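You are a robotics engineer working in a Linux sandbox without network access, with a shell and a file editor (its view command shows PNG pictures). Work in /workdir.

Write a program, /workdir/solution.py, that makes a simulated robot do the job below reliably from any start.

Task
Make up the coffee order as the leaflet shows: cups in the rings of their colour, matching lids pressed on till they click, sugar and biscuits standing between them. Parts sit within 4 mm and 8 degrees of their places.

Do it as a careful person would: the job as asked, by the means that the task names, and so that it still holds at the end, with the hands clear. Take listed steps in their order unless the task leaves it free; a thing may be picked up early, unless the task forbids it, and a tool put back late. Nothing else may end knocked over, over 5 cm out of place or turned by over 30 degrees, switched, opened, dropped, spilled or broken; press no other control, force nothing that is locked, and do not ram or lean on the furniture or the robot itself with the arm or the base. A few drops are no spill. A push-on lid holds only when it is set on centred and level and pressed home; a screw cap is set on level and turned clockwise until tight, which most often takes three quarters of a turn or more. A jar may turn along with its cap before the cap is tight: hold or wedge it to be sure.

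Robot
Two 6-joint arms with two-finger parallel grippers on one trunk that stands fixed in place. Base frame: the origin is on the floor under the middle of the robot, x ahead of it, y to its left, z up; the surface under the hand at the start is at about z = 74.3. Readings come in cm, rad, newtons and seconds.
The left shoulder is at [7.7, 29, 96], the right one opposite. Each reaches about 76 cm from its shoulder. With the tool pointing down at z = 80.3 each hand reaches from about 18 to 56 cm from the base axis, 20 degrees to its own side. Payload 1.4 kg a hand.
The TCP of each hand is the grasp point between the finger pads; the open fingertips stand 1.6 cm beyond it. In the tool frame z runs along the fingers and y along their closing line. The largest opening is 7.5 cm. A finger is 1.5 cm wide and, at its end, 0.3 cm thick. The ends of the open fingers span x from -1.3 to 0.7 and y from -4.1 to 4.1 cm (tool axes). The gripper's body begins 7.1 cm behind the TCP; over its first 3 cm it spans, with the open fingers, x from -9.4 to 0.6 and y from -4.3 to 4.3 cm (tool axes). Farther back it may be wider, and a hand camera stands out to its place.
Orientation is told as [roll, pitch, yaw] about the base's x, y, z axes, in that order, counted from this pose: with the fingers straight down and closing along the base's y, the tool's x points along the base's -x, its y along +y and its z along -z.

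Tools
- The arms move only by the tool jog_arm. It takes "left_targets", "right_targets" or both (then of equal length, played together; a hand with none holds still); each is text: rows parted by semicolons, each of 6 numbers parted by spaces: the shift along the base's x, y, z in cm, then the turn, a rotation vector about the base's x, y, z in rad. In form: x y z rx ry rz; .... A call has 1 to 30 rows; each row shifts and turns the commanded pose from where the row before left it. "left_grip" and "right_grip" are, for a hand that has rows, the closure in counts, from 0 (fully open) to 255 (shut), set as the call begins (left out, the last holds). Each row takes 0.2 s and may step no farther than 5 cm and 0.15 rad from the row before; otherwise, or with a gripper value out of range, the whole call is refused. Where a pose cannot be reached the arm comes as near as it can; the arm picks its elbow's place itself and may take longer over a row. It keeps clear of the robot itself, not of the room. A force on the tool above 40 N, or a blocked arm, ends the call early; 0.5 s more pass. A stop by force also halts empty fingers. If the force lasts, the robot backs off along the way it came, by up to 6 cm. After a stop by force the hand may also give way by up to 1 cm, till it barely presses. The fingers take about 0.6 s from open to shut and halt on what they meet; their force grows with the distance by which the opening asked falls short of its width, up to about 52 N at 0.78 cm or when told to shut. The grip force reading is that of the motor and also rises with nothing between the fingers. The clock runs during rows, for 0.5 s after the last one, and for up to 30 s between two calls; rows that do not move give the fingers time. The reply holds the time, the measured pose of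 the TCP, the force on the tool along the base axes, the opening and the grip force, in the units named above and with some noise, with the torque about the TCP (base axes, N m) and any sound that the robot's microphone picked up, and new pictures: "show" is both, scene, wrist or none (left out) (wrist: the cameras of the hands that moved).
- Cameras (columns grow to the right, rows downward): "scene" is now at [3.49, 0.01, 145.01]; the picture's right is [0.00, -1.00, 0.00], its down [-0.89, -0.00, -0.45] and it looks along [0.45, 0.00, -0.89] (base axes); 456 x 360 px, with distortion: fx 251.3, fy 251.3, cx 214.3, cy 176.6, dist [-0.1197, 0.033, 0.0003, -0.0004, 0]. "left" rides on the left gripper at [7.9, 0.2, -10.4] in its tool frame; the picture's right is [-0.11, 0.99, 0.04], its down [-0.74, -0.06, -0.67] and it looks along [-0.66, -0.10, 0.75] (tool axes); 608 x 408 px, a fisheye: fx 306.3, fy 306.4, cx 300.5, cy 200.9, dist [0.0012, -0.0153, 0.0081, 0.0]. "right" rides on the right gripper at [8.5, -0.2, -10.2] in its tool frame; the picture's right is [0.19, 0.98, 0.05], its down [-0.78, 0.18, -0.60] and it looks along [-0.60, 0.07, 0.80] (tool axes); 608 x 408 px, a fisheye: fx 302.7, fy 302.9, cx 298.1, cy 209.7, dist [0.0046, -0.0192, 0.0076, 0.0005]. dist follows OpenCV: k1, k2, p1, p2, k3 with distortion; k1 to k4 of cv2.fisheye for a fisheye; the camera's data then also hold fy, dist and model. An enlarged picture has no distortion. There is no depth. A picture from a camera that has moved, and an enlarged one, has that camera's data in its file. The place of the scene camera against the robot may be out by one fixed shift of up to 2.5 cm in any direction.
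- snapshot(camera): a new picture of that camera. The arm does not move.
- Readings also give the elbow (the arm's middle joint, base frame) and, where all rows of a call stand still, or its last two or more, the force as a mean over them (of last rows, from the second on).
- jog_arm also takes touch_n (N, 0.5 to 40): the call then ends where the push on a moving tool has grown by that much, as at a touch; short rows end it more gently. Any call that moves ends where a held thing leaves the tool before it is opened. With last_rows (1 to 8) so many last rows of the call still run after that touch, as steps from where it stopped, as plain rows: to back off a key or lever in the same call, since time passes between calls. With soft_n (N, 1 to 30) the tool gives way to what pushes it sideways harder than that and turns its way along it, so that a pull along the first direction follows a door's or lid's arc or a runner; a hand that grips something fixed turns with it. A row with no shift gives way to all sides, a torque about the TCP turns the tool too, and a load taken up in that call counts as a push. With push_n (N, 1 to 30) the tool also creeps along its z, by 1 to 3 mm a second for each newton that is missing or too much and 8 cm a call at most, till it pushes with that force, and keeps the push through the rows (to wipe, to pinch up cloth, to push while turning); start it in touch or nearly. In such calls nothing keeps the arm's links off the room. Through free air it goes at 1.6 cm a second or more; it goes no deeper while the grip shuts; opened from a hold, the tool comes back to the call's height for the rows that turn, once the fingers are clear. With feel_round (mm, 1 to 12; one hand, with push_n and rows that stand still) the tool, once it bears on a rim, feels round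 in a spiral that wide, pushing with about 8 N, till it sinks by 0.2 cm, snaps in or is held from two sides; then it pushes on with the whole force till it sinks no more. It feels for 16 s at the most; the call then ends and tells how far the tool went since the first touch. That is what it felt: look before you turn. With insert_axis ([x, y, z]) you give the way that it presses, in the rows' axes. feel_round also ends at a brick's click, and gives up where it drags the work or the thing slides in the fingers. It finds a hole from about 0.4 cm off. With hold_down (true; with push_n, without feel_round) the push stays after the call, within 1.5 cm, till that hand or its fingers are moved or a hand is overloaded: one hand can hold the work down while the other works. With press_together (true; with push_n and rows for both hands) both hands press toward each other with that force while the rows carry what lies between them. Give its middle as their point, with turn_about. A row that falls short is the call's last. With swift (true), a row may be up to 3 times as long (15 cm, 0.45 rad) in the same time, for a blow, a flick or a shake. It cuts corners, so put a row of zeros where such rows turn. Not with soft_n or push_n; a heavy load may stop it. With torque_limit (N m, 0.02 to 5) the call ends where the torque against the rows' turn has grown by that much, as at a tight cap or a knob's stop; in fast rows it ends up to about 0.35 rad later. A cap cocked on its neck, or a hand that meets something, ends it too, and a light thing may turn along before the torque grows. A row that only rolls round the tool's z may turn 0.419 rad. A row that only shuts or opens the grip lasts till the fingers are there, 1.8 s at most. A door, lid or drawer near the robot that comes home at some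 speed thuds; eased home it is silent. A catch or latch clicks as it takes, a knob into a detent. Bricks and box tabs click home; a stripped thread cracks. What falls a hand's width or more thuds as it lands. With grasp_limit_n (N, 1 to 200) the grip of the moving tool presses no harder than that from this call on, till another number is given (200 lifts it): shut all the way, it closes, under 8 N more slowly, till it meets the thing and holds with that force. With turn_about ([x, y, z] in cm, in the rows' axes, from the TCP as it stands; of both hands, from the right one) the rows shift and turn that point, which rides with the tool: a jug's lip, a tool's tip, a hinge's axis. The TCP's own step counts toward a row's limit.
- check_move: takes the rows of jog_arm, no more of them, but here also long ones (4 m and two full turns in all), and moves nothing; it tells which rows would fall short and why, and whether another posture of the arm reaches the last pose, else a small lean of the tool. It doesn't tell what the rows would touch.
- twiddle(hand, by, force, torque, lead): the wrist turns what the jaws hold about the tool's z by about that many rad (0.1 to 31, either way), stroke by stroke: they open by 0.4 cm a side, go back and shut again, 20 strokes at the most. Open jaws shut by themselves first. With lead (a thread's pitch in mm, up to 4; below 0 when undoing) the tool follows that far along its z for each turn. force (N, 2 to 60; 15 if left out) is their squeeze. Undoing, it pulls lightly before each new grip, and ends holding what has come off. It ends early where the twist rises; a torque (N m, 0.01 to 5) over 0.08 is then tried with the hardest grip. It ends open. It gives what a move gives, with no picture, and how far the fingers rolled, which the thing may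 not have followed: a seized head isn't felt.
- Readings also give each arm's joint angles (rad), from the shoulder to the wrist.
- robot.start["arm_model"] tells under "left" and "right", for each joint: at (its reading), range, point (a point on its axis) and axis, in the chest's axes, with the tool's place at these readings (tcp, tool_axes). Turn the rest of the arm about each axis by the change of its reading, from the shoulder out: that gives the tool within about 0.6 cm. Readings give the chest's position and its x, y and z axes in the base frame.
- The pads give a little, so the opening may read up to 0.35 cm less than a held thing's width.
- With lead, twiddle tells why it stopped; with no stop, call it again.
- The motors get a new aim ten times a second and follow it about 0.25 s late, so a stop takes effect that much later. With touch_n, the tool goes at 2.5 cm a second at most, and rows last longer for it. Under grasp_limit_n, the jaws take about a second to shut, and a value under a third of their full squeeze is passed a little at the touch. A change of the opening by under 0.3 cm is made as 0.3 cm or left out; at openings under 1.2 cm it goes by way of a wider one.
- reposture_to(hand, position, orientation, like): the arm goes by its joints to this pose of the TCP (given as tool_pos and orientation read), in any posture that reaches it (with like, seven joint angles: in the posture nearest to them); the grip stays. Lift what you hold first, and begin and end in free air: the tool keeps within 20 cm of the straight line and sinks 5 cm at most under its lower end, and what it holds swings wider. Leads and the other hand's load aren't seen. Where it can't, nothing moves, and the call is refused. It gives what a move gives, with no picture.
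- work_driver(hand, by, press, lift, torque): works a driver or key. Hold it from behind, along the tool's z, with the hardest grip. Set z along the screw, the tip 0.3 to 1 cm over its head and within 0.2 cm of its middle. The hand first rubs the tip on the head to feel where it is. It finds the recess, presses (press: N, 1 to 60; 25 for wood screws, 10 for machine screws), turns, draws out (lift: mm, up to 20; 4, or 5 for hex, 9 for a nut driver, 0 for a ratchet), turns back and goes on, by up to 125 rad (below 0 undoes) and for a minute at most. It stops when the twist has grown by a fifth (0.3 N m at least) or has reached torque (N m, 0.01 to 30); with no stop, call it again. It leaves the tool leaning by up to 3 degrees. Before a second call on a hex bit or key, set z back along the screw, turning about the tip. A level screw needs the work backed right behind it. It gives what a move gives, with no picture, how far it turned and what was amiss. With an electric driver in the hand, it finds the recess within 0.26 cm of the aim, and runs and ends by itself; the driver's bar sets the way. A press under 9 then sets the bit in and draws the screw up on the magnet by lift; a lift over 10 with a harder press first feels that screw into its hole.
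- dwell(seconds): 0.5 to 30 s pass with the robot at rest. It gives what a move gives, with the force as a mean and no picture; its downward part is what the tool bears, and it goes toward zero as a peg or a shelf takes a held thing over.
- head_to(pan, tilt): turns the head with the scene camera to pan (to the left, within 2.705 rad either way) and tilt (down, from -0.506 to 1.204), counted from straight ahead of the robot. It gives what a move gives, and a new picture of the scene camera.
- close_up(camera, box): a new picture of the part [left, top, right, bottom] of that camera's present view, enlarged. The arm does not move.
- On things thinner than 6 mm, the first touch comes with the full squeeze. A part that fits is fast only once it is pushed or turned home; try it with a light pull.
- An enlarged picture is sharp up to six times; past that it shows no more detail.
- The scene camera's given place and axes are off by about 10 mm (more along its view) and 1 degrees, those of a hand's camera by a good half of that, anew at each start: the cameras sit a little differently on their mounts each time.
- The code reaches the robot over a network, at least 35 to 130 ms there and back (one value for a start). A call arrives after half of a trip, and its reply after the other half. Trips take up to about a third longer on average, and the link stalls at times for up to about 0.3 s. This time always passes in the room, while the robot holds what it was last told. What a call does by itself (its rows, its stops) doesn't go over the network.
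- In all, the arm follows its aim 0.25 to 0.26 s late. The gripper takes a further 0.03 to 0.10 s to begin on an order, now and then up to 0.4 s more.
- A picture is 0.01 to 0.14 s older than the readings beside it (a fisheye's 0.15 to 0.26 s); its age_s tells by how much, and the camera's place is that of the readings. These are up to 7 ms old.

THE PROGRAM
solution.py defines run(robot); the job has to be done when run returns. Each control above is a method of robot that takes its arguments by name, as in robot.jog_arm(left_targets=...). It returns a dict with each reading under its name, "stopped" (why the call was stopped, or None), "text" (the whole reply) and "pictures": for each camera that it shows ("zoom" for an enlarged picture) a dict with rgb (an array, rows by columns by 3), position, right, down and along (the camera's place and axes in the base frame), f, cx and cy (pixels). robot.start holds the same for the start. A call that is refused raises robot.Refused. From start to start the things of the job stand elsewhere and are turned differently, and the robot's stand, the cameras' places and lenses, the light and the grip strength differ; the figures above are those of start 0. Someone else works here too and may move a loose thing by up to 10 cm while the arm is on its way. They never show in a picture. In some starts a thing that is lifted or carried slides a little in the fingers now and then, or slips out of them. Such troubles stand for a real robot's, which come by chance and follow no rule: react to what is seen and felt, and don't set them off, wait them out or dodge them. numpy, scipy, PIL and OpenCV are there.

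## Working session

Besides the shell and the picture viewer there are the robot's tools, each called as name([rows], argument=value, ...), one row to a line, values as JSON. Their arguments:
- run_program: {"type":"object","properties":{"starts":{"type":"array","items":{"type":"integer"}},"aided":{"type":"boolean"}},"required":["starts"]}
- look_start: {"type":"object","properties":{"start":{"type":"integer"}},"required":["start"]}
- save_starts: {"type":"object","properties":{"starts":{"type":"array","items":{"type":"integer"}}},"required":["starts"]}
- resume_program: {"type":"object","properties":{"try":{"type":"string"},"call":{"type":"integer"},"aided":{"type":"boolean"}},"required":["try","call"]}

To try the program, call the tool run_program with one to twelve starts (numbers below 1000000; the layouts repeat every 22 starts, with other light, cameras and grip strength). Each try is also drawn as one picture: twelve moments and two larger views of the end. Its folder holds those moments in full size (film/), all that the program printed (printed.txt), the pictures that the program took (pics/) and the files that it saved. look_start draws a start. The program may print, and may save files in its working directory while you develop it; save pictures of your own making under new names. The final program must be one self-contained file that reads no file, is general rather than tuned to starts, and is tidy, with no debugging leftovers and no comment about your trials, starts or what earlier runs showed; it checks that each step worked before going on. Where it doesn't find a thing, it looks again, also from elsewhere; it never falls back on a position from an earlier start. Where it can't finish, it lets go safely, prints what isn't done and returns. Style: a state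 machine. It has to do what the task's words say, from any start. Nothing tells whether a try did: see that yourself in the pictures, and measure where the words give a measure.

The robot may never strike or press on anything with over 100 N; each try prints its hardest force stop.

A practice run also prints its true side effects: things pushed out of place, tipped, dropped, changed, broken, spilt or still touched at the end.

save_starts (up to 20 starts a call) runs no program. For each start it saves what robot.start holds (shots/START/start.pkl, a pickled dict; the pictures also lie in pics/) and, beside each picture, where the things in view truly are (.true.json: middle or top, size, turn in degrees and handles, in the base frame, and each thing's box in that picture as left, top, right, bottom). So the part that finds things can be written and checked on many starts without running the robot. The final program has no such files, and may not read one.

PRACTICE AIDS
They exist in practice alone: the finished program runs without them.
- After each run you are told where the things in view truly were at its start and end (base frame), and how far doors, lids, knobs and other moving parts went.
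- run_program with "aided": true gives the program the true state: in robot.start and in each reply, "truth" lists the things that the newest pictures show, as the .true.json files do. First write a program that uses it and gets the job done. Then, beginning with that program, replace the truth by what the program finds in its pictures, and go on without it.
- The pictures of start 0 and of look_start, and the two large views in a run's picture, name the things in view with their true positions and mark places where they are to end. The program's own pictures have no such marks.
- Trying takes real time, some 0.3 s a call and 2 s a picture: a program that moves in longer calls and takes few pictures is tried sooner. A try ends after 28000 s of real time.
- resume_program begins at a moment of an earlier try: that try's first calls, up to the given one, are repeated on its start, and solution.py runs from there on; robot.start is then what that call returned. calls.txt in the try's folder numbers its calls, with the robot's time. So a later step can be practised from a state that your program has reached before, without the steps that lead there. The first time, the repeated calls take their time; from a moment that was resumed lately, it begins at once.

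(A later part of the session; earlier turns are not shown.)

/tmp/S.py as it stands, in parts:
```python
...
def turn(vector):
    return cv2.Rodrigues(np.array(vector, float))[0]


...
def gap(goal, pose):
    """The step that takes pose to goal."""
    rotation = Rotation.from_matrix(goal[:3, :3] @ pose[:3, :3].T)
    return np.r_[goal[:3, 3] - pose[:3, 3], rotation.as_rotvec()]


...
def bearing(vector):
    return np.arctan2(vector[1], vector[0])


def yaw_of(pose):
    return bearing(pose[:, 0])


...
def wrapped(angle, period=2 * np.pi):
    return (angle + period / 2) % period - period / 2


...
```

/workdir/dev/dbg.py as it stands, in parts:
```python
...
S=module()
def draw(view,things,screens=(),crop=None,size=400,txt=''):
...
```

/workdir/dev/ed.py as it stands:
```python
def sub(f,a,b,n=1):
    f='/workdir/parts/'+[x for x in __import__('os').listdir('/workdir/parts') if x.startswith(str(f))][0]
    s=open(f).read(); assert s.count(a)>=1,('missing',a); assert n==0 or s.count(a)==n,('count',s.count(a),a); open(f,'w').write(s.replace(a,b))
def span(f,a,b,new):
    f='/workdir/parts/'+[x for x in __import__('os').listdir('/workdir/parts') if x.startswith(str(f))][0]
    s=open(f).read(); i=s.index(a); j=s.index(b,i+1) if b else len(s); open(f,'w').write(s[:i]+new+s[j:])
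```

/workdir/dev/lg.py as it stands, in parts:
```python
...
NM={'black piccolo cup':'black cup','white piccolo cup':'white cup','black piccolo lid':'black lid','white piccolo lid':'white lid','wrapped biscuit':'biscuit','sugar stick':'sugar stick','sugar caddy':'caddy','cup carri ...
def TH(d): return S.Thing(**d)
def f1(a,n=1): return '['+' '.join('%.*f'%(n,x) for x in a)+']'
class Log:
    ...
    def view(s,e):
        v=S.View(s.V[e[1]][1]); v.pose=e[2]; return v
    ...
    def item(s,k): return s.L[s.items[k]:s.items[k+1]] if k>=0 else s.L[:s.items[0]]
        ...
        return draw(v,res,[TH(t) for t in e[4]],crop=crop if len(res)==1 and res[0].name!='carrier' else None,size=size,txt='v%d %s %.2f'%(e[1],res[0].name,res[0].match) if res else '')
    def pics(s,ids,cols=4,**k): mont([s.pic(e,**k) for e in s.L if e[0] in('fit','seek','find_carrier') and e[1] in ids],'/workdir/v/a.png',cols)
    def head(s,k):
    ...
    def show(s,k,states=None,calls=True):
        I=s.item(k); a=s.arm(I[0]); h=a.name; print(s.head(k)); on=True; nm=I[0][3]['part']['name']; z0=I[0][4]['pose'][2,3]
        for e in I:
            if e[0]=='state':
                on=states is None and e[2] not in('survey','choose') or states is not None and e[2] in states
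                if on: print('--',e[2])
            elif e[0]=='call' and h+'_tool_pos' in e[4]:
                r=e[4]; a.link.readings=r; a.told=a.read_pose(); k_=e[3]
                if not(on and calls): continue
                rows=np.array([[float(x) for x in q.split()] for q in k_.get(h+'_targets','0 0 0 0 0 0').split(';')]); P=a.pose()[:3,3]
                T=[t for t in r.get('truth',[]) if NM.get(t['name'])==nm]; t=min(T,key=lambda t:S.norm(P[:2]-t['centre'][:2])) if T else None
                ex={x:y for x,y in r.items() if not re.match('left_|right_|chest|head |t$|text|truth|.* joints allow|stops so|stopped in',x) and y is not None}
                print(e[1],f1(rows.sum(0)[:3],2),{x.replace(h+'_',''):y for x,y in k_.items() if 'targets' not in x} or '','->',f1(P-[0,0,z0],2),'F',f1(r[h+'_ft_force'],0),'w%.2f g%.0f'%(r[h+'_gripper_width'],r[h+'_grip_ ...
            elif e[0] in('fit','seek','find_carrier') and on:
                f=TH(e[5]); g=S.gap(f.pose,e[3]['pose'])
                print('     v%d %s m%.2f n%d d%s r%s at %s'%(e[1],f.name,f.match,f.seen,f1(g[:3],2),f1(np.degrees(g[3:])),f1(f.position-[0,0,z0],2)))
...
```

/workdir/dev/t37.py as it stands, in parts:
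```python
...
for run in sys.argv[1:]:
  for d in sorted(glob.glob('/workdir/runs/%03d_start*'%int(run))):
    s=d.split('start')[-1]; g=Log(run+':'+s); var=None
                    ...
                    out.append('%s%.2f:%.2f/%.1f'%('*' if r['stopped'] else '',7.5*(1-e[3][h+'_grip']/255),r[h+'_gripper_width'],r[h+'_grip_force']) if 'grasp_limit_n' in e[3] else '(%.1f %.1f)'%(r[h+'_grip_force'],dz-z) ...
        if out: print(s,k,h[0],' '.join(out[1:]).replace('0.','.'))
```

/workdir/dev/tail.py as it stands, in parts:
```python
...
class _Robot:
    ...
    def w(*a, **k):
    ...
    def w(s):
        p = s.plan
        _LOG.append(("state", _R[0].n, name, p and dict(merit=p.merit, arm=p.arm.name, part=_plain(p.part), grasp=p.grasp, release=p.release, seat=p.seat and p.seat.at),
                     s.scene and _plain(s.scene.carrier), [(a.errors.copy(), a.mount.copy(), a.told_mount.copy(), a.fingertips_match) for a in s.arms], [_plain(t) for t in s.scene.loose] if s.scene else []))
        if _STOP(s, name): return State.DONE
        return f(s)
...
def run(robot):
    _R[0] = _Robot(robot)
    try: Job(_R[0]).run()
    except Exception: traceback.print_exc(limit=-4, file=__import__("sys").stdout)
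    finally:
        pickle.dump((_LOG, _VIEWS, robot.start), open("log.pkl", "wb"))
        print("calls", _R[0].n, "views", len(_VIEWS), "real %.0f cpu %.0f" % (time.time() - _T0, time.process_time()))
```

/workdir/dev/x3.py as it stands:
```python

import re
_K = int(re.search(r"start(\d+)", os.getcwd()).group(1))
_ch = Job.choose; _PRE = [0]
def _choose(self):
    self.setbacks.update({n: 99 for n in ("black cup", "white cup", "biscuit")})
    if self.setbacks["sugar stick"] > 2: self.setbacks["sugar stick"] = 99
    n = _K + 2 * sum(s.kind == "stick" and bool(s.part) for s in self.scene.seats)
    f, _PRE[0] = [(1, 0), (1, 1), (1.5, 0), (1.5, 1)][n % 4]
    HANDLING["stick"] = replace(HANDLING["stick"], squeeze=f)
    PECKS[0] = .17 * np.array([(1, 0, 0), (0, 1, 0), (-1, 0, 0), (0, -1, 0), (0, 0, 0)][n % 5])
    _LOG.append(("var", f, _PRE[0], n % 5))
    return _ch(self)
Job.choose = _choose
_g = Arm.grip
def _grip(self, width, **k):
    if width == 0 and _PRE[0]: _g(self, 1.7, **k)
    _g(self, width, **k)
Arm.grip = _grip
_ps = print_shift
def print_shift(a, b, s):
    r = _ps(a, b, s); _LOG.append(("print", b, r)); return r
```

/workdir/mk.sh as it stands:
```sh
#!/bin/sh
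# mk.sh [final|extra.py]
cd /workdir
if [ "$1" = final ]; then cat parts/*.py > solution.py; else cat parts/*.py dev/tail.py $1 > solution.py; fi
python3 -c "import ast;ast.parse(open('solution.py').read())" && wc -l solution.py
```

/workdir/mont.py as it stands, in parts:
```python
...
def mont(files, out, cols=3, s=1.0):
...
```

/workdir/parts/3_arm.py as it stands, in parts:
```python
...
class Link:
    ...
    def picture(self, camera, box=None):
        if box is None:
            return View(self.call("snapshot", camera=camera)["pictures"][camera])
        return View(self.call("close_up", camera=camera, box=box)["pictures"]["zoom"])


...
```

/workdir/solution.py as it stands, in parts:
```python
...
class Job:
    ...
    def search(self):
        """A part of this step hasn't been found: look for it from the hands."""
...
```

run_program(starts=[66,68,69,71,74,75], aided=true)

```text
start 66: the program ran to its end; ended at 106 s after 61 calls; force stops 0; side effects: order sugar is still touched; picture: runs/015_start66/film.png
truly, at the start (base frame, cm): cup carrier middle [36.4, -2.5, 75.8], turned -16.0 degrees; black piccolo cup middle [26.2, 21.5, 77.4], turned -111.0 degrees; black piccolo cup middle [38.2, 18.6, 77.4], turned -131.0 degrees; white piccolo cup middle [30.1, -21.4, 77.4], turned -76.0 degrees; white piccolo cup middle [40.7, -23.2, 77.4], turned -111.0 degrees; wrapped biscuit middle [55.5, 23.0, 78.6], turned 103.0 degrees; sugar stick middle [54.1, 29.0, 78.7]; wrapped biscuit middle [54.0, -27.8, 78.6], turned 73.0 degrees; sugar stick middle [53.1, -33.9, 78.7]; black piccolo lid middle [34.5, 34.2, 75.1], turned -78.0 degrees; black piccolo lid middle [45.3, 30.6, 75.1], turned -50.0 degrees; white piccolo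 lid middle [25.1, -34.5, 75.1], turned -20.0 degrees; white piccolo lid middle [36.5, -37.2, 75.1], turned 7.0 degrees; sugar caddy middle [53.6, -30.7, 75.6], turned -99.0 degrees; leaflet middle [67.3, -2.8, 87.7], turned -99.0 degrees; sugar caddy middle [54.8, 25.8, 75.6], turned -77.0 degrees
truly, at the end (base frame, cm): cup carrier middle [36.4, -2.5, 75.8], turned -16.0 degrees; black piccolo cup middle [26.2, 21.5, 77.4], turned -111.0 degrees; black piccolo cup middle [38.2, 18.6, 77.4], turned -131.0 degrees; white piccolo cup middle [30.1, -21.4, 77.4], turned -76.0 degrees; white piccolo cup middle [40.7, -23.2, 77.4], turned -111.0 degrees; wrapped biscuit middle [55.5, 23.0, 78.6], turned 103.0 degrees; sugar stick middle [37.2, -0.5, 88.4]; wrapped biscuit middle [54.0, -27.8, 78.6], turned 73.0 degrees; sugar stick middle [53.1, -33.9, 78.7]; black piccolo lid middle [34.5, 34.2, 75.1], turned -78.0 degrees; black piccolo lid middle [45.3, 30.6, 75.1], turned -50.0 degrees; white piccolo lid middle [25.1, -34.5, 75.1], turned -20.0 degrees; white piccolo lid middle [36.5, -37.2, 75.1], turned 7.0 degrees; leaflet middle [67.3, -2.8, 87.7], turned -99.0 degrees; sugar caddy middle [53.6, -30.7, 75.6], turned -99.0 degrees; sugar caddy middle [54.8, 25.8, 75.6], turned -77.0 degrees
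Traceback (most recent call last):
  File "solution.py", line 1657, in run
    try: Job(_R[0]).run()
         ~~~~~~~~~~~~~~^^
  File "solution.py", line 1230, in run
    state = getattr(self, state.name.lower())()
  File "solution.py", line 1650, in w
    return f(s)
  File "solution.py", line 1497, in aim
    for height in AIM_HEIGHTS[AIM_HEIGHTS < max(self.over_rim() - 0.4, 2.2)]:
                  ^^^^^^^^^^^
NameError: name 'AIM_HEIGHTS' is not defined. Did you mean: 'LID_HEIGHT'?
calls 61 views 33 real 161 cpu 12

start 68: the program ran to its end; ended at 105 s after 60 calls; force stops 0; side effects: order sugar is still touched; picture: runs/015_start68/film.png
truly, at the start (base frame, cm): cup carrier middle [41.7, 6.3, 74.6], turned 90.0 degrees; black piccolo cup middle [30.7, 27.8, 76.1], turned 67.0 degrees; black piccolo cup middle [45.8, 25.5, 76.1], turned -69.0 degrees; white piccolo cup middle [40.6, -13.7, 76.1], turned -80.0 degrees; white piccolo cup middle [49.0, -13.6, 76.1], turned -92.0 degrees; wrapped biscuit middle [58.5, 28.5, 77.1], turned 115.0 degrees; sugar stick middle [56.2, 33.6, 77.2]; wrapped biscuit middle [63.5, -13.1, 77.1], turned 88.0 degrees; sugar stick middle [63.3, -18.7, 77.2]; black piccolo lid middle [33.1, 39.9, 74.0], turned -65.0 degrees; black piccolo lid middle [51.1, 45.0, 74.0], turned -62.0 degrees; white piccolo lid middle [40.9, -24.9, 74.0], turned -52.0 degrees; white piccolo lid middle [55.6, -27.4, 74.0], turned 100.0 degrees; sugar caddy middle [57.4, 30.9, 74.4], turned -65.0 degrees; sugar caddy middle [63.4, -15.7, 74.4], turned -92.0 degrees
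truly, at the end (base frame, cm): cup carrier middle [41.7, 6.3, 74.6], turned 90.0 degrees; black piccolo cup middle [30.7, 27.8, 76.1], turned 67.0 degrees; black piccolo cup middle [45.8, 25.5, 76.1], turned -69.0 degrees; white piccolo cup middle [40.6, -13.7, 76.1], turned -80.0 degrees; white piccolo cup middle [49.0, -13.6, 76.1], turned -92.0 degrees; wrapped biscuit middle [58.5, 28.5, 77.1], turned 115.0 degrees; sugar stick middle [39.9, 6.4, 85.9]; wrapped biscuit middle [63.5, -13.1, 77.1], turned 88.0 degrees; sugar stick middle [63.3, -18.7, 77.2]; black piccolo lid middle [33.1, 39.9, 74.0], turned -65.0 degrees; black piccolo lid middle [51.1, 45.0, 74.0], turned -62.0 degrees; white piccolo lid middle [40.9, -24.9, 74.0], turned -52.0 degrees; white piccolo lid middle [55.6, -27.4, 74.0], turned 100.0 degrees; sugar caddy middle [57.4, 30.9, 74.4], turned -65.0 degrees; sugar caddy middle [63.4, -15.7, 74.4], turned -92.0 degrees; leaflet middle [76.5, 6.4, 85.8], turned -84.0 degrees
Traceback (most recent call last):
  File "solution.py", line 1657, in run
    try: Job(_R[0]).run()
         ~~~~~~~~~~~~~~^^
  File "solution.py", line 1230, in run
    state = getattr(self, state.name.lower())()
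  File "solution.py", line 1650, in w
    return f(s)
  File "solution.py", line 1497, in aim
    for height in AIM_HEIGHTS[AIM_HEIGHTS < max(self.over_rim() - 0.4, 2.2)]:
                  ^^^^^^^^^^^
NameError: name 'AIM_HEIGHTS' is not defined. Did you mean: 'LID_HEIGHT'?
calls 60 views 32 real 154 cpu 13

start 69: the program ran to its end; ended at 107 s after 62 calls; force stops 0; side effects: order sugar is still touched; picture: runs/015_start69/film.png
truly, at the start (base frame, cm): cup carrier middle [42.6, 0.1, 75.3], turned -175.0 degrees; black piccolo cup middle [36.1, 23.3, 76.8], turned -85.0 degrees; black piccolo cup middle [59.6, 15.6, 76.8], turned -60.0 degrees; white piccolo cup middle [31.6, -16.5, 76.8], turned -106.0 degrees; white piccolo cup middle [43.8, -19.2, 76.8], turned -37.0 degrees; wrapped biscuit middle [64.9, 26.1, 77.9], turned 86.0 degrees; sugar stick middle [65.1, 31.8, 78.0]; wrapped biscuit middle [66.2, -17.5, 77.9], turned 66.0 degrees; sugar stick middle [63.8, -22.7, 78.0]; black piccolo lid middle [41.4, 37.2, 74.6], turned 138.0 degrees; black piccolo lid middle [50.1, 27.3, 74.6], turned -92.0 degrees; white piccolo lid middle [39.4, -34.4, 74.6], turned -22.0 degrees; white piccolo lid middle [56.0, -32.3, 74.6], turned 60.0 degrees
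truly, at the end (base frame, cm): cup carrier middle [42.6, 0.1, 75.3], turned -175.0 degrees; black piccolo cup middle [36.1, 23.3, 76.8], turned -85.0 degrees; black piccolo cup middle [59.6, 15.6, 76.8], turned -60.0 degrees; white piccolo cup middle [31.6, -16.5, 76.8], turned -106.0 degrees; white piccolo cup middle [43.8, -19.2, 76.8], turned -37.0 degrees; wrapped biscuit middle [64.9, 26.1, 77.9], turned 86.0 degrees; sugar stick middle [42.6, -1.6, 87.9]; wrapped biscuit middle [66.2, -17.5, 77.9], turned 66.0 degrees; sugar stick middle [63.8, -22.7, 78.0]; black piccolo lid middle [41.4, 37.2, 74.6], turned 138.0 degrees; black piccolo lid middle [50.1, 27.3, 74.6], turned -92.0 degrees; white piccolo lid middle [39.4, -34.4, 74.6], turned -22.0 degrees; white piccolo lid middle [56.0, -32.3, 74.6], turned 60.0 degrees; sugar caddy middle [65.1, -19.9, 75.1], turned -114.0 degrees; leaflet middle [79.1, 11.1, 88.2], turned -91.0 degrees; sugar caddy middle [65.0, 28.8, 75.1], turned -92.0 degrees
Traceback (most recent call last):
  File "solution.py", line 1657, in run
    try: Job(_R[0]).run()
         ~~~~~~~~~~~~~~^^
  File "solution.py", line 1230, in run
    state = getattr(self, state.name.lower())()
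  File "solution.py", line 1650, in w
    return f(s)
  File "solution.py", line 1497, in aim
    for height in AIM_HEIGHTS[AIM_HEIGHTS < max(self.over_rim() - 0.4, 2.2)]:
                  ^^^^^^^^^^^
NameError: name 'AIM_HEIGHTS' is not defined. Did you mean: 'LID_HEIGHT'?
calls 62 views 33 real 159 cpu 13

start 71: the program ran to its end; ended at 105 s after 61 calls; force stops 0; side effects: order sugar is still touched; picture: runs/015_start71/film.png
truly, at the start (base frame, cm): cup carrier middle [46.0, 8.2, 75.1], turned 92.0 degrees; black piccolo cup middle [28.5, 25.2, 76.6], turned -66.0 degrees; black piccolo cup middle [36.9, 26.6, 76.6], turned -77.0 degrees; white piccolo cup middle [40.6, -18.8, 76.6], turned -69.0 degrees; white piccolo cup middle [50.0, -12.4, 76.6], turned -80.0 degrees; wrapped biscuit middle [61.6, 31.4, 77.7], turned 80.0 degrees; sugar stick middle [62.6, 37.1, 77.8]; wrapped biscuit middle [59.8, -23.6, 77.7], turned 107.0 degrees; sugar stick middle [61.4, -29.1, 77.8]; black piccolo lid middle [31.6, 39.0, 74.4], turned -94.0 degrees; black piccolo lid middle [48.5, 27.6, 74.4], turned -22.0 degrees; white piccolo lid middle [35.7, -28.1, 74.4], turned 22.0 degrees; white piccolo lid middle [51.4, -27.0, 74.4], turned 50.0 degrees; sugar caddy middle [62.1, 34.1, 74.9], turned -100.0 degrees; sugar caddy middle [60.5, -26.2, 74.9], turned -73.0 degrees
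truly, at the end (base frame, cm): cup carrier middle [46.0, 8.2, 75.1], turned 92.0 degrees; black piccolo cup middle [28.5, 25.2, 76.6], turned -66.0 degrees; black piccolo cup middle [36.9, 26.6, 76.6], turned -77.0 degrees; white piccolo cup middle [40.6, -18.8, 76.6], turned -69.0 degrees; white piccolo cup middle [50.0, -12.4, 76.6], turned -80.0 degrees; wrapped biscuit middle [61.6, 31.4, 77.7], turned 80.0 degrees; sugar stick middle [62.6, 37.1, 77.8]; wrapped biscuit middle [59.8, -23.6, 77.7], turned 107.0 degrees; sugar stick middle [44.1, 8.0, 87.3]; black piccolo lid middle [31.6, 39.0, 74.4], turned -94.0 degrees; black piccolo lid middle [48.5, 27.6, 74.4], turned -22.0 degrees; white piccolo lid middle [35.7, -28.1, 74.4], turned 22.0 degrees; white piccolo lid middle [51.4, -27.0, 74.4], turned 50.0 degrees; leaflet middle [75.4, 7.0, 86.2], turned -92.0 degrees; sugar caddy middle [62.1, 34.1, 74.9], turned -100.0 degrees; sugar caddy middle [60.5, -26.2, 74.9], turned -73.0 degrees
Traceback (most recent call last):
  File "solution.py", line 1657, in run
    try: Job(_R[0]).run()
         ~~~~~~~~~~~~~~^^
  File "solution.py", line 1230, in run
    state = getattr(self, state.name.lower())()
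  File "solution.py", line 1650, in w
    return f(s)
  File "solution.py", line 1497, in aim
    for height in AIM_HEIGHTS[AIM_HEIGHTS < max(self.over_rim() - 0.4, 2.2)]:
                  ^^^^^^^^^^^
NameError: name 'AIM_HEIGHTS' is not defined. Did you mean: 'LID_HEIGHT'?
calls 61 views 32 real 162 cpu 13

start 74: the program ran to its end; ended at 106 s after 61 calls; force stops 0; side effects: order sugar is still touched; picture: runs/015_start74/film.png
truly, at the start (base frame, cm): cup carrier middle [39.1, 3.1, 74.7], turned -96.0 degrees; black piccolo cup middle [30.8, 25.0, 76.4], turned 127.0 degrees; black piccolo cup middle [44.4, 24.6, 76.4], turned -85.0 degrees; white piccolo cup middle [32.4, -16.3, 76.4], turned -65.0 degrees; white piccolo cup middle [41.7, -16.9, 76.4], turned -10.0 degrees; wrapped biscuit middle [56.0, 30.5, 77.6], turned -94.0 degrees; sugar stick middle [55.8, 36.9, 77.7]; wrapped biscuit middle [53.6, -19.0, 77.6], turned 88.0 degrees; sugar stick middle [54.1, -25.4, 77.7]; black piccolo lid middle [31.1, 38.7, 73.9], turned -22.0 degrees; black piccolo lid middle [45.4, 35.1, 73.9], turned -58.0 degrees; white piccolo lid middle [27.4, -29.8, 73.9], turned 31.0 degrees; white piccolo lid middle [44.1, -33.7, 73.9], turned 52.0 degrees; sugar caddy middle [55.9, 33.5, 74.4], turned -88.0 degrees; leaflet middle [68.4, 3.0, 86.9], turned -90.0 degrees; sugar caddy middle [53.8, -22.0, 74.4], turned -86.0 degrees
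truly, at the end (base frame, cm): cup carrier middle [39.1, 3.1, 74.7], turned -96.0 degrees; black piccolo cup middle [30.8, 25.0, 76.4], turned 127.0 degrees; black piccolo cup middle [44.4, 24.6, 76.4], turned -85.0 degrees; white piccolo cup middle [32.4, -16.3, 76.4], turned -65.0 degrees; white piccolo cup middle [41.7, -16.9, 76.4], turned -10.0 degrees; wrapped biscuit middle [56.0, 30.5, 77.6], turned -94.0 degrees; sugar stick middle [41.3, 2.9, 88.2]; wrapped biscuit middle [53.6, -19.0, 77.6], turned 88.0 degrees; sugar stick middle [54.1, -25.4, 77.7]; black piccolo lid middle [31.1, 38.7, 73.9], turned -22.0 degrees; black piccolo lid middle [45.4, 35.1, 73.9], turned -58.0 degrees; white piccolo lid middle [27.4, -29.8, 73.9], turned 31.0 degrees; white piccolo lid middle [44.1, -33.7, 73.9], turned 52.0 degrees; leaflet middle [68.4, 3.0, 86.9], turned -90.0 degrees; sugar caddy middle [53.8, -22.0, 74.4], turned -86.0 degrees; sugar caddy middle [55.9, 33.5, 74.4], turned -88.0 degrees
Traceback (most recent call last):
  File "solution.py", line 1657, in run
    try: Job(_R[0]).run()
         ~~~~~~~~~~~~~~^^
  File "solution.py", line 1230, in run
    state = getattr(self, state.name.lower())()
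  File "solution.py", line 1650, in w
    return f(s)
  File "solution.py", line 1497, in aim
    for height in AIM_HEIGHTS[AIM_HEIGHTS < max(self.over_rim() - 0.4, 2.2)]:
                  ^^^^^^^^^^^
NameError: name 'AIM_HEIGHTS' is not defined. Did you mean: 'LID_HEIGHT'?
calls 61 views 32 real 162 cpu 12

start 75: the program ran to its end; ended at 106 s after 64 calls; force stops 0; side effects: order sugar is still touched; picture: runs/015_start75/film.png
truly, at the start (base frame, cm): cup carrier middle [37.1, 0.4, 74.9], turned 176.0 degrees; black piccolo cup middle [31.0, 26.3, 76.5], turned -24.0 degrees; black piccolo cup middle [43.2, 24.8, 76.5], turned -90.0 degrees; white piccolo cup middle [27.3, -18.0, 76.5], turned -87.0 degrees; white piccolo cup middle [44.4, -17.3, 76.5], turned -14.0 degrees; wrapped biscuit middle [53.6, 20.3, 77.6], turned -87.0 degrees; sugar stick middle [54.2, 26.2, 77.7]; wrapped biscuit middle [52.9, -20.9, 77.6], turned 117.0 degrees; sugar stick middle [55.6, -26.2, 77.7]; black piccolo lid middle [31.4, 34.6, 74.2], turned -48.0 degrees; black piccolo lid middle [52.0, 38.5, 74.2], turned -4.0 degrees; white piccolo lid middle [26.6, -26.9, 74.2], turned -9.0 degrees; white piccolo lid middle [36.1, -28.1, 74.2], turned 113.0 degrees; sugar caddy middle [53.9, 23.1, 74.7], turned -96.0 degrees; sugar caddy middle [54.2, -23.4, 74.7], turned -63.0 degrees; leaflet middle [70.2, 5.8, 85.9], turned -93.0 degrees
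truly, at the end (base frame, cm): cup carrier middle [37.1, 0.4, 74.9], turned 176.0 degrees; black piccolo cup middle [31.0, 26.3, 76.5], turned -24.0 degrees; black piccolo cup middle [43.2, 24.8, 76.5], turned -90.0 degrees; white piccolo cup middle [27.3, -18.0, 76.5], turned -87.0 degrees; white piccolo cup middle [44.4, -17.3, 76.5], turned -14.0 degrees; wrapped biscuit middle [53.6, 20.3, 77.6], turned -87.0 degrees; sugar stick middle [54.2, 26.2, 77.7]; wrapped biscuit middle [52.9, -20.9, 77.6], turned 117.0 degrees; sugar stick middle [37.0, -1.5, 87.4]; black piccolo lid middle [31.4, 34.6, 74.2], turned -48.0 degrees; black piccolo lid middle [52.0, 38.5, 74.2], turned -4.0 degrees; white piccolo lid middle [26.6, -26.9, 74.2], turned -9.0 degrees; white piccolo lid middle [36.1, -28.1, 74.2], turned 113.0 degrees; sugar caddy middle [54.2, -23.4, 74.7], turned -63.0 degrees; sugar caddy middle [53.9, 23.1, 74.7], turned -96.0 degrees; leaflet middle [70.2, 5.8, 85.9], turned -93.0 degrees
Traceback (most recent call last):
  File "solution.py", line 1657, in run
    try: Job(_R[0]).run()
         ~~~~~~~~~~~~~~^^
  File "solution.py", line 1230, in run
    state = getattr(self, state.name.lower())()
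  File "solution.py", line 1650, in w
    return f(s)
  File "solution.py", line 1497, in aim
    for height in AIM_HEIGHTS[AIM_HEIGHTS < max(self.over_rim() - 0.4, 2.2)]:
                  ^^^^^^^^^^^
NameError: name 'AIM_HEIGHTS' is not defined. Did you mean: 'LID_HEIGHT'?
calls 64 views 34 real 165 cpu 13
```

```bash
cd /workdir/dev; cat > lint.py <<'E'
import dis,sys,types,builtins,ast,re
src=open('/workdir/solution.py').read(); m=types.ModuleType('S'); sys.modules['S']=m; code=compile(src,'s','exec')
known=set(dir(builtins))|{i.argval for i in dis.get_instructions(code) if i.opname.startswith('STORE')}; used=set()
def walk(c):
    for i in dis.get_instructions(c):
        if i.opname=='LOAD_GLOBAL' and i.argval not in known: print('UNDEFINED',i.argval,c.co_name)
    for k in c.co_consts:
        if isinstance(k,types.CodeType): walk(k)
walk(code); main=src.split('# ================= DEBUG')[0]
for a in set(re.findall(r'\b(?:self|arm|scene|plan|watcher|handling|State)\.(\w+)',main)):
    if not re.search(r'def %s\b|\b%s\b[\w., ]* = |    %s: '%(a,a,a),main): print('NO ATTR',a)
for a in set(re.findall(r'def (\w+)',main))|set(re.findall(r'\b([A-Z_]{3,})\b',main)):
    if len(re.findall(r'\b%s\b'%a,main,re.I))<2 and a not in('YZX','BORDER_REPLICATE') and not a.startswith('TM_'): print('UNUSED',a)
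E
python3 -c "
from ed import *
sub(6,'MOST_SETBACKS = 8','AIM_HEIGHTS = np.array([5.6, 3.4, 2.1, 1.5, 0.9, 0.3])\nMOST_SETBACKS = 8')"; cd ..; echo 'python3 dev/lint.py' >> mk.sh; sed -i 's/limit=-4/limit=-2/' dev/tail.py; ./mk.sh dev/x3.py; cd dev; sed -i 's/join(out\[1:\])/join(out)/; s/print(s,k,h\[0\],/print(s,k,h[0],var[-1] if var else "",/' t37.py; python3 t37.py 15
```

```text
1684 solution.py
NO ATTR mean
UNUSED INTER_LINEAR
UNUSED tilt_of
66 0 l (1.5, 0, 1) .00:1.14/1.6 (1.6 -.1) (1.3 -.1) (1.1 -.2)
68 0 l (1, 0, 3) .00:1.03/.5 (.5 .0) (.6 .0) (.8 .1)
69 0 l (1, 1, 4) 1.71:1.64/.0 .00:.88/1.6 (1.3 -.1) (1.3 -.1) (1.2 -.1)
71 0 r (1.5, 1, 1) 1.71:1.61/.2 .00:.85/1.4 (1.7 -.1) (1.9 -.2) (1.7 -.4)
74 0 l (1.5, 0, 4) .00:.83/3.2 (3.2 -.1) (3.2 -.0) (3.4 -.2)
75 0 r (1.5, 1, 0) 1.71:1.73/.1 .00:.59/4.9 (4.9 -.0) (5.1 -.1) (4.7 -.3)
```

run_program(starts=[67,68,70,72,73,74], aided=true)

```text
start 67: the program ran to its end; ended at 220 s after 158 calls; force stops 0; side effects: none; picture: runs/016_start67/film.png
truly, at the start (base frame, cm): cup carrier middle [46.8, 9.0, 74.6], turned -96.0 degrees; black piccolo cup middle [32.0, 23.4, 76.1], turned -79.0 degrees; black piccolo cup middle [46.7, 28.8, 76.1], turned -94.0 degrees; white piccolo cup middle [32.3, -15.5, 76.1], turned -87.0 degrees; white piccolo cup middle [39.5, -18.3, 76.1], turned -111.0 degrees; wrapped biscuit middle [60.5, 31.5, 77.1], turned 132.0 degrees; wrapped biscuit middle [61.7, -10.7, 77.1], turned 96.0 degrees; sugar stick middle [62.3, -16.3, 77.2]; black piccolo lid middle [32.7, 36.3, 73.9], turned -48.0 degrees; black piccolo lid middle [46.5, 38.5, 73.9], turned -71.0 degrees; white piccolo lid middle [40.4, -27.8, 73.9], turned -25.0 degrees; white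 piccolo lid middle [50.1, -28.4, 73.9], turned 67.0 degrees; sugar caddy middle [58.7, 33.4, 74.4], turned -48.0 degrees
truly, at the end (base frame, cm): cup carrier middle [46.8, 9.0, 74.6], turned -96.0 degrees; black piccolo cup middle [32.0, 23.4, 76.1], turned -79.0 degrees; black piccolo cup middle [46.7, 28.8, 76.1], turned -94.0 degrees; white piccolo cup middle [32.3, -15.5, 76.1], turned -87.0 degrees; white piccolo cup middle [39.5, -18.3, 76.1], turned -111.0 degrees; wrapped biscuit middle [60.5, 31.5, 77.1], turned 132.0 degrees; sugar stick middle [48.6, 8.8, 77.0]; wrapped biscuit middle [61.7, -10.7, 77.1], turned 96.0 degrees; sugar stick middle [44.8, 9.2, 77.1]; black piccolo lid middle [32.7, 36.3, 73.9], turned -48.0 degrees; black piccolo lid middle [46.5, 38.5, 73.9], turned -71.0 degrees; white piccolo lid middle [40.4, -27.8, 73.9], turned -25.0 degrees; white piccolo lid middle [50.1, -28.4, 73.9], turned 67.0 degrees
Not done: white cup, white lid, black cup, black lid, biscuit, white cup, white lid, black cup, black lid, biscuit
calls 158 views 82 real 325 cpu 23

start 68: the program ran to its end; ended at 341 s after 348 calls; force stops 0; side effects: none; picture: runs/016_start68/film.png
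truly, at the start (base frame, cm): cup carrier middle [41.7, 6.3, 74.6], turned 90.0 degrees; black piccolo cup middle [30.7, 27.8, 76.1], turned 67.0 degrees; black piccolo cup middle [45.8, 25.5, 76.1], turned -69.0 degrees; white piccolo cup middle [40.6, -13.7, 76.1], turned -80.0 degrees; white piccolo cup middle [49.0, -13.6, 76.1], turned -92.0 degrees; wrapped biscuit middle [58.5, 28.5, 77.1], turned 115.0 degrees; sugar stick middle [56.2, 33.6, 77.2]; wrapped biscuit middle [63.5, -13.1, 77.1], turned 88.0 degrees; sugar stick middle [63.3, -18.7, 77.2]; black piccolo lid middle [33.1, 39.9, 74.0], turned -65.0 degrees; black piccolo lid middle [51.1, 45.0, 74.0], turned -62.0 degrees; white piccolo lid middle [40.9, -24.9, 74.0], turned -52.0 degrees; white piccolo lid middle [55.6, -27.4, 74.0], turned 100.0 degrees; sugar caddy middle [57.4, 30.9, 74.4], turned -65.0 degrees; sugar caddy middle [63.4, -15.7, 74.4], turned -92.0 degrees
truly, at the end (base frame, cm): cup carrier middle [41.7, 6.3, 74.6], turned 90.0 degrees; black piccolo cup middle [30.7, 27.8, 76.1], turned 67.0 degrees; black piccolo cup middle [45.8, 25.5, 76.1], turned -69.0 degrees; white piccolo cup middle [40.6, -13.7, 76.1], turned -80.0 degrees; white piccolo cup middle [49.0, -13.6, 76.1], turned -92.0 degrees; wrapped biscuit middle [58.5, 28.5, 77.1], turned 115.0 degrees; sugar stick middle [39.9, 6.1, 76.8]; wrapped biscuit middle [63.5, -13.1, 77.1], turned 88.0 degrees; sugar stick middle [43.8, 6.2, 76.8]; black piccolo lid middle [33.1, 39.9, 74.0], turned -65.0 degrees; black piccolo lid middle [51.1, 45.0, 74.0], turned -62.0 degrees; white piccolo lid middle [40.9, -24.9, 74.0], turned -52.0 degrees; white piccolo lid middle [55.6, -27.4, 74.0], turned 100.0 degrees
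Not done: white cup, white lid, black cup, black lid, biscuit, white cup, white lid, black cup, black lid, biscuit
calls 348 views 201 real 653 cpu 31

start 70: the program ran to its end; ended at 211 s after 158 calls; force stops 0; side effects: none; picture: runs/016_start70/film.png
truly, at the start (base frame, cm): cup carrier middle [33.3, 2.5, 75.9], turned -115.0 degrees; black piccolo cup middle [31.3, 21.9, 77.5], turned -101.0 degrees; black piccolo cup middle [39.0, 22.6, 77.5], turned -105.0 degrees; white piccolo cup middle [24.7, -18.9, 77.5], turned 180.0 degrees; white piccolo cup middle [49.6, -16.5, 77.5], turned -111.0 degrees; wrapped biscuit middle [52.6, 22.5, 78.6], turned 108.0 degrees; sugar stick middle [50.6, 28.1, 78.7]; wrapped biscuit middle [52.8, -26.4, 78.6], turned 111.0 degrees; sugar stick middle [54.8, -31.9, 78.7]; black piccolo lid middle [31.3, 34.6, 75.2], turned -51.0 degrees; black piccolo lid middle [42.8, 34.0, 75.2], turned -155.0 degrees; white piccolo lid middle [23.8, -35.2, 75.2], turned 24.0 degrees; white piccolo lid middle [38.3, -27.7, 75.2], turned -6.0 degrees; sugar caddy middle [53.8, -29.0, 75.7], turned -69.0 degrees; leaflet middle [66.1, -1.1, 86.8], turned -88.0 degrees; sugar caddy middle [51.7, 25.1, 75.7], turned -70.0 degrees
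truly, at the end (base frame, cm): cup carrier middle [33.3, 2.5, 75.9], turned -115.0 degrees; black piccolo cup middle [31.3, 21.9, 77.5], turned -101.0 degrees; black piccolo cup middle [39.0, 22.6, 77.5], turned -105.0 degrees; white piccolo cup middle [24.7, -18.9, 77.5], turned 180.0 degrees; white piccolo cup middle [49.6, -16.5, 77.5], turned -111.0 degrees; wrapped biscuit middle [52.6, 22.5, 78.6], turned 108.0 degrees; sugar stick middle [35.3, 1.6, 78.5]; wrapped biscuit middle [52.7, -26.4, 78.6], turned 110.0 degrees; sugar stick middle [31.4, 3.3, 78.5]; black piccolo lid middle [31.3, 34.6, 75.2], turned -51.0 degrees; black piccolo lid middle [42.8, 34.0, 75.2], turned -155.0 degrees; white piccolo lid middle [23.8, -35.2, 75.2], turned 24.0 degrees; white piccolo lid middle [38.3, -27.7, 75.2], turned -6.0 degrees
Not done: white cup, white lid, black cup, black lid, biscuit, white cup, white lid, black cup, black lid, biscuit
calls 158 views 82 real 325 cpu 22

start 72: the program ran to its end; ended at 301 s after 277 calls; force stops 0; side effects: none; picture: runs/016_start72/film.png
truly, at the start (base frame, cm): cup carrier middle [49.8, -3.7, 74.7], turned -97.0 degrees; black piccolo cup middle [42.2, 21.2, 76.2], turned -87.0 degrees; black piccolo cup middle [52.1, 15.0, 76.2], turned -85.0 degrees; white piccolo cup middle [29.6, -19.4, 76.2], turned -100.0 degrees; white piccolo cup middle [46.8, -23.7, 76.2], turned 148.0 degrees; wrapped biscuit middle [62.6, 19.8, 77.3], turned 110.0 degrees; sugar stick middle [61.1, 25.3, 77.4]; wrapped biscuit middle [55.3, -30.6, 77.3], turned 98.0 degrees; sugar stick middle [56.1, -36.2, 77.4]; black piccolo lid middle [34.2, 27.5, 74.1], turned -53.0 degrees; black piccolo lid middle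 [53.1, 26.7, 74.1], turned -155.0 degrees; white piccolo lid middle [32.8, -30.2, 74.1], turned -38.0 degrees; white piccolo lid middle [45.0, -37.1, 74.1], turned 50.0 degrees; sugar caddy middle [61.9, 22.4, 74.5], turned -75.0 degrees; sugar caddy middle [55.7, -33.3, 74.5], turned -82.0 degrees
truly, at the end (base frame, cm): cup carrier middle [49.8, -3.7, 74.7], turned -97.0 degrees; black piccolo cup middle [42.2, 21.2, 76.2], turned -87.0 degrees; black piccolo cup middle [52.1, 15.0, 76.2], turned -85.0 degrees; white piccolo cup middle [29.6, -19.4, 76.2], turned -100.0 degrees; white piccolo cup middle [46.8, -23.7, 76.2], turned 148.0 degrees; wrapped biscuit middle [62.6, 19.8, 77.3], turned 110.0 degrees; sugar stick middle [51.9, -3.9, 77.1]; wrapped biscuit middle [55.3, -30.6, 77.3], turned 98.0 degrees; sugar stick middle [47.5, -3.5, 77.1]; black piccolo lid middle [34.2, 27.5, 74.1], turned -53.0 degrees; black piccolo lid middle [53.1, 26.7, 74.1], turned -155.0 degrees; white piccolo lid middle [32.8, -30.2, 74.1], turned -38.0 degrees; white piccolo lid middle [45.0, -37.1, 74.1], turned 50.0 degrees
Not done: white cup, white lid, black cup, black lid, biscuit, white cup, white lid, black cup, black lid, biscuit
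calls 277 views 153 real 520 cpu 26

start 73: the program ran to its end; ended at 374 s after 384 calls; force stops 0; side effects: none; picture: runs/016_start73/film.png
truly, at the start (base frame, cm): cup carrier middle [33.3, 4.8, 75.2], turned -177.0 degrees; black piccolo cup middle [21.8, 23.5, 76.8], turned -96.0 degrees; black piccolo cup middle [36.4, 20.4, 76.8], turned -83.0 degrees; white piccolo cup middle [29.4, -17.5, 76.8], turned -80.0 degrees; white piccolo cup middle [37.9, -16.8, 76.8], turned -120.0 degrees; wrapped biscuit middle [52.6, 25.4, 77.9], turned 76.0 degrees; sugar stick middle [54.0, 31.2, 78.0]; wrapped biscuit middle [47.4, -26.0, 77.9], turned 75.0 degrees; sugar stick middle [45.9, -31.8, 78.0]; black piccolo lid middle [31.6, 36.1, 74.5], turned -142.0 degrees; black piccolo lid middle [44.2, 33.3, 74.5], turned -65.0 degrees; white piccolo lid middle [26.0, -31.3, 74.5], turned -13.0 degrees; white piccolo lid middle [34.9, -34.8, 74.5], turned 41.0 degrees; sugar caddy middle [53.3, 28.1, 75.0], turned -104.0 degrees; sugar caddy middle [46.7, -28.7, 75.0], turned -105.0 degrees; leaflet middle [66.2, 0.4, 87.9], turned -100.0 degrees
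truly, at the end (base frame, cm): cup carrier middle [33.0, 5.2, 75.2], turned -178.0 degrees; black piccolo cup middle [21.8, 23.5, 76.8], turned -96.0 degrees; black piccolo cup middle [36.4, 20.4, 76.8], turned -83.0 degrees; white piccolo cup middle [29.4, -17.5, 76.8], turned -80.0 degrees; white piccolo cup middle [37.9, -16.8, 76.8], turned -120.0 degrees; wrapped biscuit middle [52.6, 25.4, 77.9], turned 76.0 degrees; sugar stick middle [32.8, 2.8, 77.3]; wrapped biscuit middle [47.4, -26.0, 77.9], turned 75.0 degrees; sugar stick middle [32.9, 7.5, 77.3]; black piccolo lid middle [31.6, 36.1, 74.5], turned -142.0 degrees; black piccolo lid middle [44.2, 33.3, 74.5], turned -65.0 degrees; white piccolo lid middle [26.0, -31.3, 74.5], turned -13.0 degrees; white piccolo lid middle [34.9, -34.8, 74.5], turned 41.0 degrees; sugar caddy middle [46.7, -28.7, 75.0], turned -105.0 degrees
Not done: white cup, white lid, black cup, black lid, biscuit, white cup, white lid, black cup, black lid, biscuit
calls 384 views 221 real 728 cpu 30

start 74: the program ran to its end; ended at 313 s after 289 calls; force stops 0; side effects: none; picture: runs/016_start74/film.png
truly, at the start (base frame, cm): cup carrier middle [39.1, 3.1, 74.7], turned -96.0 degrees; black piccolo cup middle [30.8, 25.0, 76.4], turned 127.0 degrees; black piccolo cup middle [44.4, 24.6, 76.4], turned -85.0 degrees; white piccolo cup middle [32.4, -16.3, 76.4], turned -65.0 degrees; white piccolo cup middle [41.7, -16.9, 76.4], turned -10.0 degrees; wrapped biscuit middle [56.0, 30.5, 77.6], turned -94.0 degrees; sugar stick middle [55.8, 36.9, 77.7]; wrapped biscuit middle [53.6, -19.0, 77.6], turned 88.0 degrees; sugar stick middle [54.1, -25.4, 77.7]; black piccolo lid middle [31.1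, 38.7, 73.9], turned -22.0 degrees; black piccolo lid middle [45.4, 35.1, 73.9], turned -58.0 degrees; white piccolo lid middle [27.4, -29.8, 73.9], turned 31.0 degrees; white piccolo lid middle [44.1, -33.7, 73.9], turned 52.0 degrees; sugar caddy middle [55.9, 33.5, 74.4], turned -88.0 degrees; leaflet middle [68.4, 3.0, 86.9], turned -90.0 degrees; sugar caddy middle [53.8, -22.0, 74.4], turned -86.0 degrees
truly, at the end (base frame, cm): cup carrier middle [38.9, 3.0, 74.7], turned -96.0 degrees; black piccolo cup middle [30.8, 25.0, 76.4], turned 127.0 degrees; black piccolo cup middle [44.4, 24.6, 76.4], turned -85.0 degrees; white piccolo cup middle [32.4, -16.3, 76.4], turned -65.0 degrees; white piccolo cup middle [41.7, -16.9, 76.4], turned -10.0 degrees; wrapped biscuit middle [56.0, 30.5, 77.6], turned -94.0 degrees; sugar stick middle [41.1, 2.6, 77.5]; wrapped biscuit middle [53.6, -19.0, 77.6], turned 88.0 degrees; sugar stick middle [39.6, 5.0, 77.1]; black piccolo lid middle [31.1, 38.7, 73.9], turned -22.0 degrees; black piccolo lid middle [45.4, 35.1, 73.9], turned -58.0 degrees; white piccolo lid middle [27.4, -29.8, 73.9], turned 31.0 degrees; white piccolo lid middle [44.1, -33.7, 73.9], turned 52.0 degrees
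Not done: white cup, white lid, black cup, black lid, biscuit, white cup, white lid, black cup, black lid, biscuit
calls 289 views 162 real 571 cpu 26
```

```bash
cd /workdir/dev; export OMP_NUM_THREADS=1; python3 t37.py 16 | cut -d'(' -f1-3; cat > t40.py <<'E'
from lg import *
import sys
run=sys.argv[1]; ims=[]
for d in sorted(glob.glob('/workdir/runs/%03d_start*'%int(run))):
  s_=d.split('start')[-1]
  if sys.argv[2:] and s_ not in sys.argv[2:]: continue
  g=Log(run+':'+s_); vars_=[(i,e[1:]) for i,e in enumerate(g.L) if e[0]=='var']
  for k in range(len(g.items)-1):
    I=g.item(k); p=I[0][3]; nm=p['part']['name']; h=p['arm']
    if 'stick' not in nm: continue
    st=None; yaw0=S.yaw_of(I[0][4]['pose']); var=[v for i,v in vars_ if i<g.items[k]]; o='%s#%d %s'%(s_,k,var[-1][-1] if var else ''); Q=S.turn([0,0,S.bearing(p['release'][:3,2])]); l=None
    for e in I:
        if e[0]=='state':
            st=e[2]
            if st=='thread': o+='\n   '+ref
        elif e[0]=='print': o+='%.2f'%e[2]
        elif e[0]=='fit' and st=='aim' and 'stick' in e[5]['name']: ref='m%.2f%s '%(e[5]['match'],f1(S.gap(e[5]['pose'],e[3]['pose'])[:3]@Q,2))
        elif e[0]=='fit' and st=='check' and 'stick' in e[5]['name']:
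            J=cv2.resize(draw(g.view(e),[TH(e[3])],[TH(x) for x in e[4]],crop=1.15,size=250),(250,250))[::-1,::-1][:,50:200].copy(); cv2.putText(J,'%s#%d'%(s_,k),(2,14),0,.45,(0,255,255)); ims.append(J)
        elif e[0]=='call' and st in('thread','check') and h+'_tool_pos' in e[4] and 'truth' in e[4]:
            T=e[4]['truth']; P=np.array(e[4][h+'_tool_pos']); c=[t for t in T if 'carrier' in t['name']]; t=[t for t in T if NM.get(t['name'])==nm]
            if not c or not t: continue
            c=c[0]; s=c['size'][0]/24.4; y=yaw0+S.wrapped(np.radians(c['yaw'])-yaw0,np.pi); H=c['centre']+S.turn([0,0,y])@(p['seat']*s*[1,1,0])+[0,0,5.2*s]
            t=min(t,key=lambda t:S.norm(H-t['centre'])); l=(t['centre']-H)@Q
            if st=='thread': o+=' %s'%f1(l)
            else: o+=' END %s top %.1f'%(f1(l+[0,0,2.6*s]),t['top_z']-H[2]-1.1*s)
    print(o.replace('0.','.').replace('-.0 ','0 ').replace('.0 ','0 '))
mont(ims,'/workdir/v/a.png',8)
E
python3 t40.py 16
```

```text
67 0 l (1.5, 1, 2) 1.71:1.63/.0 .00:.90/2.1 (6.6 -.2) 
67 1 r (1, 1, 4) 1.71:1.65/.1 .00:.93/1.1 (.9 -.1) 
68 0 l (1, 0, 3) .00:1.03/.8 (1.2 -.0) 
68 1 r (1.5, 0, 0) .00:.58/3.4 (3.8 -.0) 
70 0 l (1.5, 0, 0) .00:.88/1.2 (1.3 -.1) 
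70 1 r (1, 0, 2) .00:1.10/.2 (3.0 -.1) 
72 0 r (1, 0, 2) .00:1.05/1.0 (.9 -.0) 
72 1 l (1.5, 0, 4) .00:.53/5.3 (5.5 -.1) 
73 0 l (1, 1, 3) 1.71:1.76/.0 .00:1.05/1.0 (.7 -.1) 
73 1 r (1.5, 1, 0) 1.71:1.72/.0 .00:1.05/1.3 (1.6 -.1) 
74 0 l (1.5, 0, 4) .00:.83/3.5 (3.1 -.1) 
74 1 r (1, 0, 1) .00:.86/3.1 (3.2 -.0) 
67#0 2
   m.87[-.00 -.00 .01] .00 [0 0 -.5].00 [-.1 0 -.9].00 [-.1 0 -1.3].00 END [-.2 -.1 -.1] top -.2
67#1 4
   m.94[-.02 -.04 .07] .00 [0 0 -.6].00 [0 .1 -1.0].00 [0 .1 -1.3].00 END [0 0 .0] top .0
68#0 3
   m.91[-.04 .02 .11] .00 [.2 -.2 -.2].09 [.3 -.2 -.5].15 [.2 -.1 -.8].06 END [.2 -.1 -.2] top -.3
68#1 0
   m.86[-.04 -.03 .08] .00 [.2 0 -.3].24 [-3.6 1.1 -2.6] [-3.6 1.1 -2.6]
   m.87[-.04 -.03 .06] .00 [.3 0 -.3].18 [-3.6 1.1 -2.6] [-3.6 1.1 -2.6]
   m.89[-.02 -.00 .01] .00 [.2 -.1 -.3].21 [-3.6 1.1 -2.6] [-3.6 1.1 -2.6]
   m.88[-.03 -.03 .08] .00 [.2 0 -.3].24 [-3.6 1.1 -2.6] [-3.6 1.1 -2.6]
   m.86[-.02 -.07 .08] .00 [.2 -.1 -.3].21 [-3.6 1.1 -2.6] [-3.6 1.1 -2.6]
   m.84[-.02 -.04 .06] .00 [.2 -.1 -.3].24 [-3.6 1.1 -2.6] [-3.6 1.1 -2.6]
   m.87[-.02 -.04 .08] .00 [.3 0 -.3].12 [.3 .1 -.5].54 [-3.6 1.1 -2.6] [-3.6 1.1 -2.6]
   m.82[.00 -.00 -.00] .00 [.3 -.1 -.3].18 [.5 0 -.5].21 [.2 -.2 -2.0].12 END [.1 -.1 -.2] top -.3
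70#0 0
   m.88[-.03 .00 .05] .00 [.2 .1 -.6].00 [.2 .1 -.9]-.03 [.2 .1 -1.3]-.03 END [.1 .1 -.0] top -.0
70#1 2
   m.92[-.03 -.06 .03] .00 [.1 .1 -.4].06 [.2 .1 -.6].09 [0 0 -1.5].00 END [-.1 -.1 -.0] top -.1
72#0 2
   m.89[-.03 -.06 .06] .00 [-.1 .1 -.2].15 [.2 .2 -.5].36 [-.3 .2 5.4] [-.3 .2 6.1]
   m.92[-.00 -.00 -.00] .00 [-.3 .1 -.8].03 [-.3 .1 -.9].03 [-.3 .1 -1.6].06 END [-.3 .1 -.1] top -.1
72#1 4
   m.78[-.02 -.01 .08] .00 [0 .1 -.3].27 [-4.1 -1.3 -2.5]
   m.81[-.02 .01 .02] .00 [0 .1 -.6].00 [0 .1 -1.1].00 [0 .1 -1.3].03 END [.1 .1 -.1] top -.0
73#0 3
   m.92[-.02 -.03 .05] .00 [.1 -.2 -.3].15 [.1 -.2 -.6].81 [-.1 -.1 6.1]
   m.86[-.01 -.03 .06] .00 [.1 -.2 -.6].24 [0 0 5.9]
   m.86[.01 -.03 .02] .00 [.3 -.2 -.4].12 [.5 -.2 -.7].69 [0 -.3 5.7] [.1 -.2 6.4]
   m.73[-.01 -.01 .07] .00 [.1 -.2 -.7].24 [-.2 -.2 5.6]
   m.75[-.02 -.01 .09] .00 [.1 -.2 -.7].18 [-.1 -.2 5.7]
   m.76[-.02 .01 .04] .00 [.2 -.2 -.7].24 [0 -.2 5.6]
   m.74[-.01 -.01 .09] .00 [.2 -.2 -.6].21 [-.1 -.2 5.4] [.1 -.2 6.0]
   m.77[-.02 .01 .03] .00 [0 -.2 -.7].27 [.1 -.1 -1.1].66 [.2 -.1 -1.2].81 END [0 -.4 -.5] top -.9
73#1 0
   m.83[.00 .01 -.03] .00 [.2 .1 -.4].12 [0 -.1 -.7].15 [0 -.1 -.9].12 END [.1 .1 -.5] top -.9
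74#0 4
   m.89[-.02 -.01 .04] .00 [.2 0 -.6]-.03 [.1 0 -1.1]-.03 [.1 -.1 -1.2]-.03 END [0 -.1 .0] top .0
74#1 1
   m.92[-.04 -.04 -.01] .00 [.2 .2 -.3].12 [.3 .1 -.6].66 [2.7 -3.6 -2.8] [2.7 -3.6 -2.8]
   m.82[-.06 -.05 .02] .00 [.1 .2 -.4].12 [.4 .1 -.7].18 [2.7 -3.6 -2.8] [2.7 -3.6 -2.8]
   m.80[-.04 -.04 .00] .00 [0 .2 -.4].15 [.2 .2 -.7].21 [2.7 -3.6 -2.8] [2.7 -3.6 -2.8]
   m.87[.01 -.00 -.00] .00 [.1 .2 -.5].06 [.4 .1 -.9].15 [.5 .1 -1.1].18 [2.7 -3.6 -2.8] [2.7 -3.6 -2.8]
   m.59[-.06 -.04 .01] .00 [.1 .2 -.7].06 [.3 .1 -.9].12 [.5 .1 -1.1].15 END [3.3 -.9 -.4] top -3.2
```

```bash
cd /workdir/dev; export OMP_NUM_THREADS=1; cat > t43.py <<'E'
from lg import *
import sys
ims=[]
for a in sys.argv[1:]:
    run,s_,k,tr=a.split(':'); g=Log(run+':'+s_); I=g.item(int(k)); n=-1; calls=[]
    for e in I:
        if e[0]=='state': st=e[2]; n+=st=='thread'
        elif e[0]=='call' and st=='thread' and n==int(tr) and e[2]=='close_up': calls.append(e[1])
    byc={c:p for c,p in g.V.values()}
    for j in (0,2,1,3):
        J=np.asarray(byc[calls[j]]['rgb'],np.uint8)[::-1,::-1,::-1]; h,w=J.shape[:2]; J=J[int(h*.42):int(h*.85),int(w/2-h*.17):int(w/2+h*.17)]; J=cv2.resize(J,(190,240),interpolation=cv2.INTER_CUBIC); cv2.putText(J,a[3:] if j==0 else '',(2,14),0,.45,(0,255,255)); ims.append(J)
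print(h,w); mont(ims,'/workdir/v/a.png',8)
E
python3 t43.py 16:72:1:0 16:72:1:1 16:67:1:0 16:74:0:0 16:67:0:0 16:70:0:0 16:72:0:0 16:68:1:0
```

```text
608 608
```

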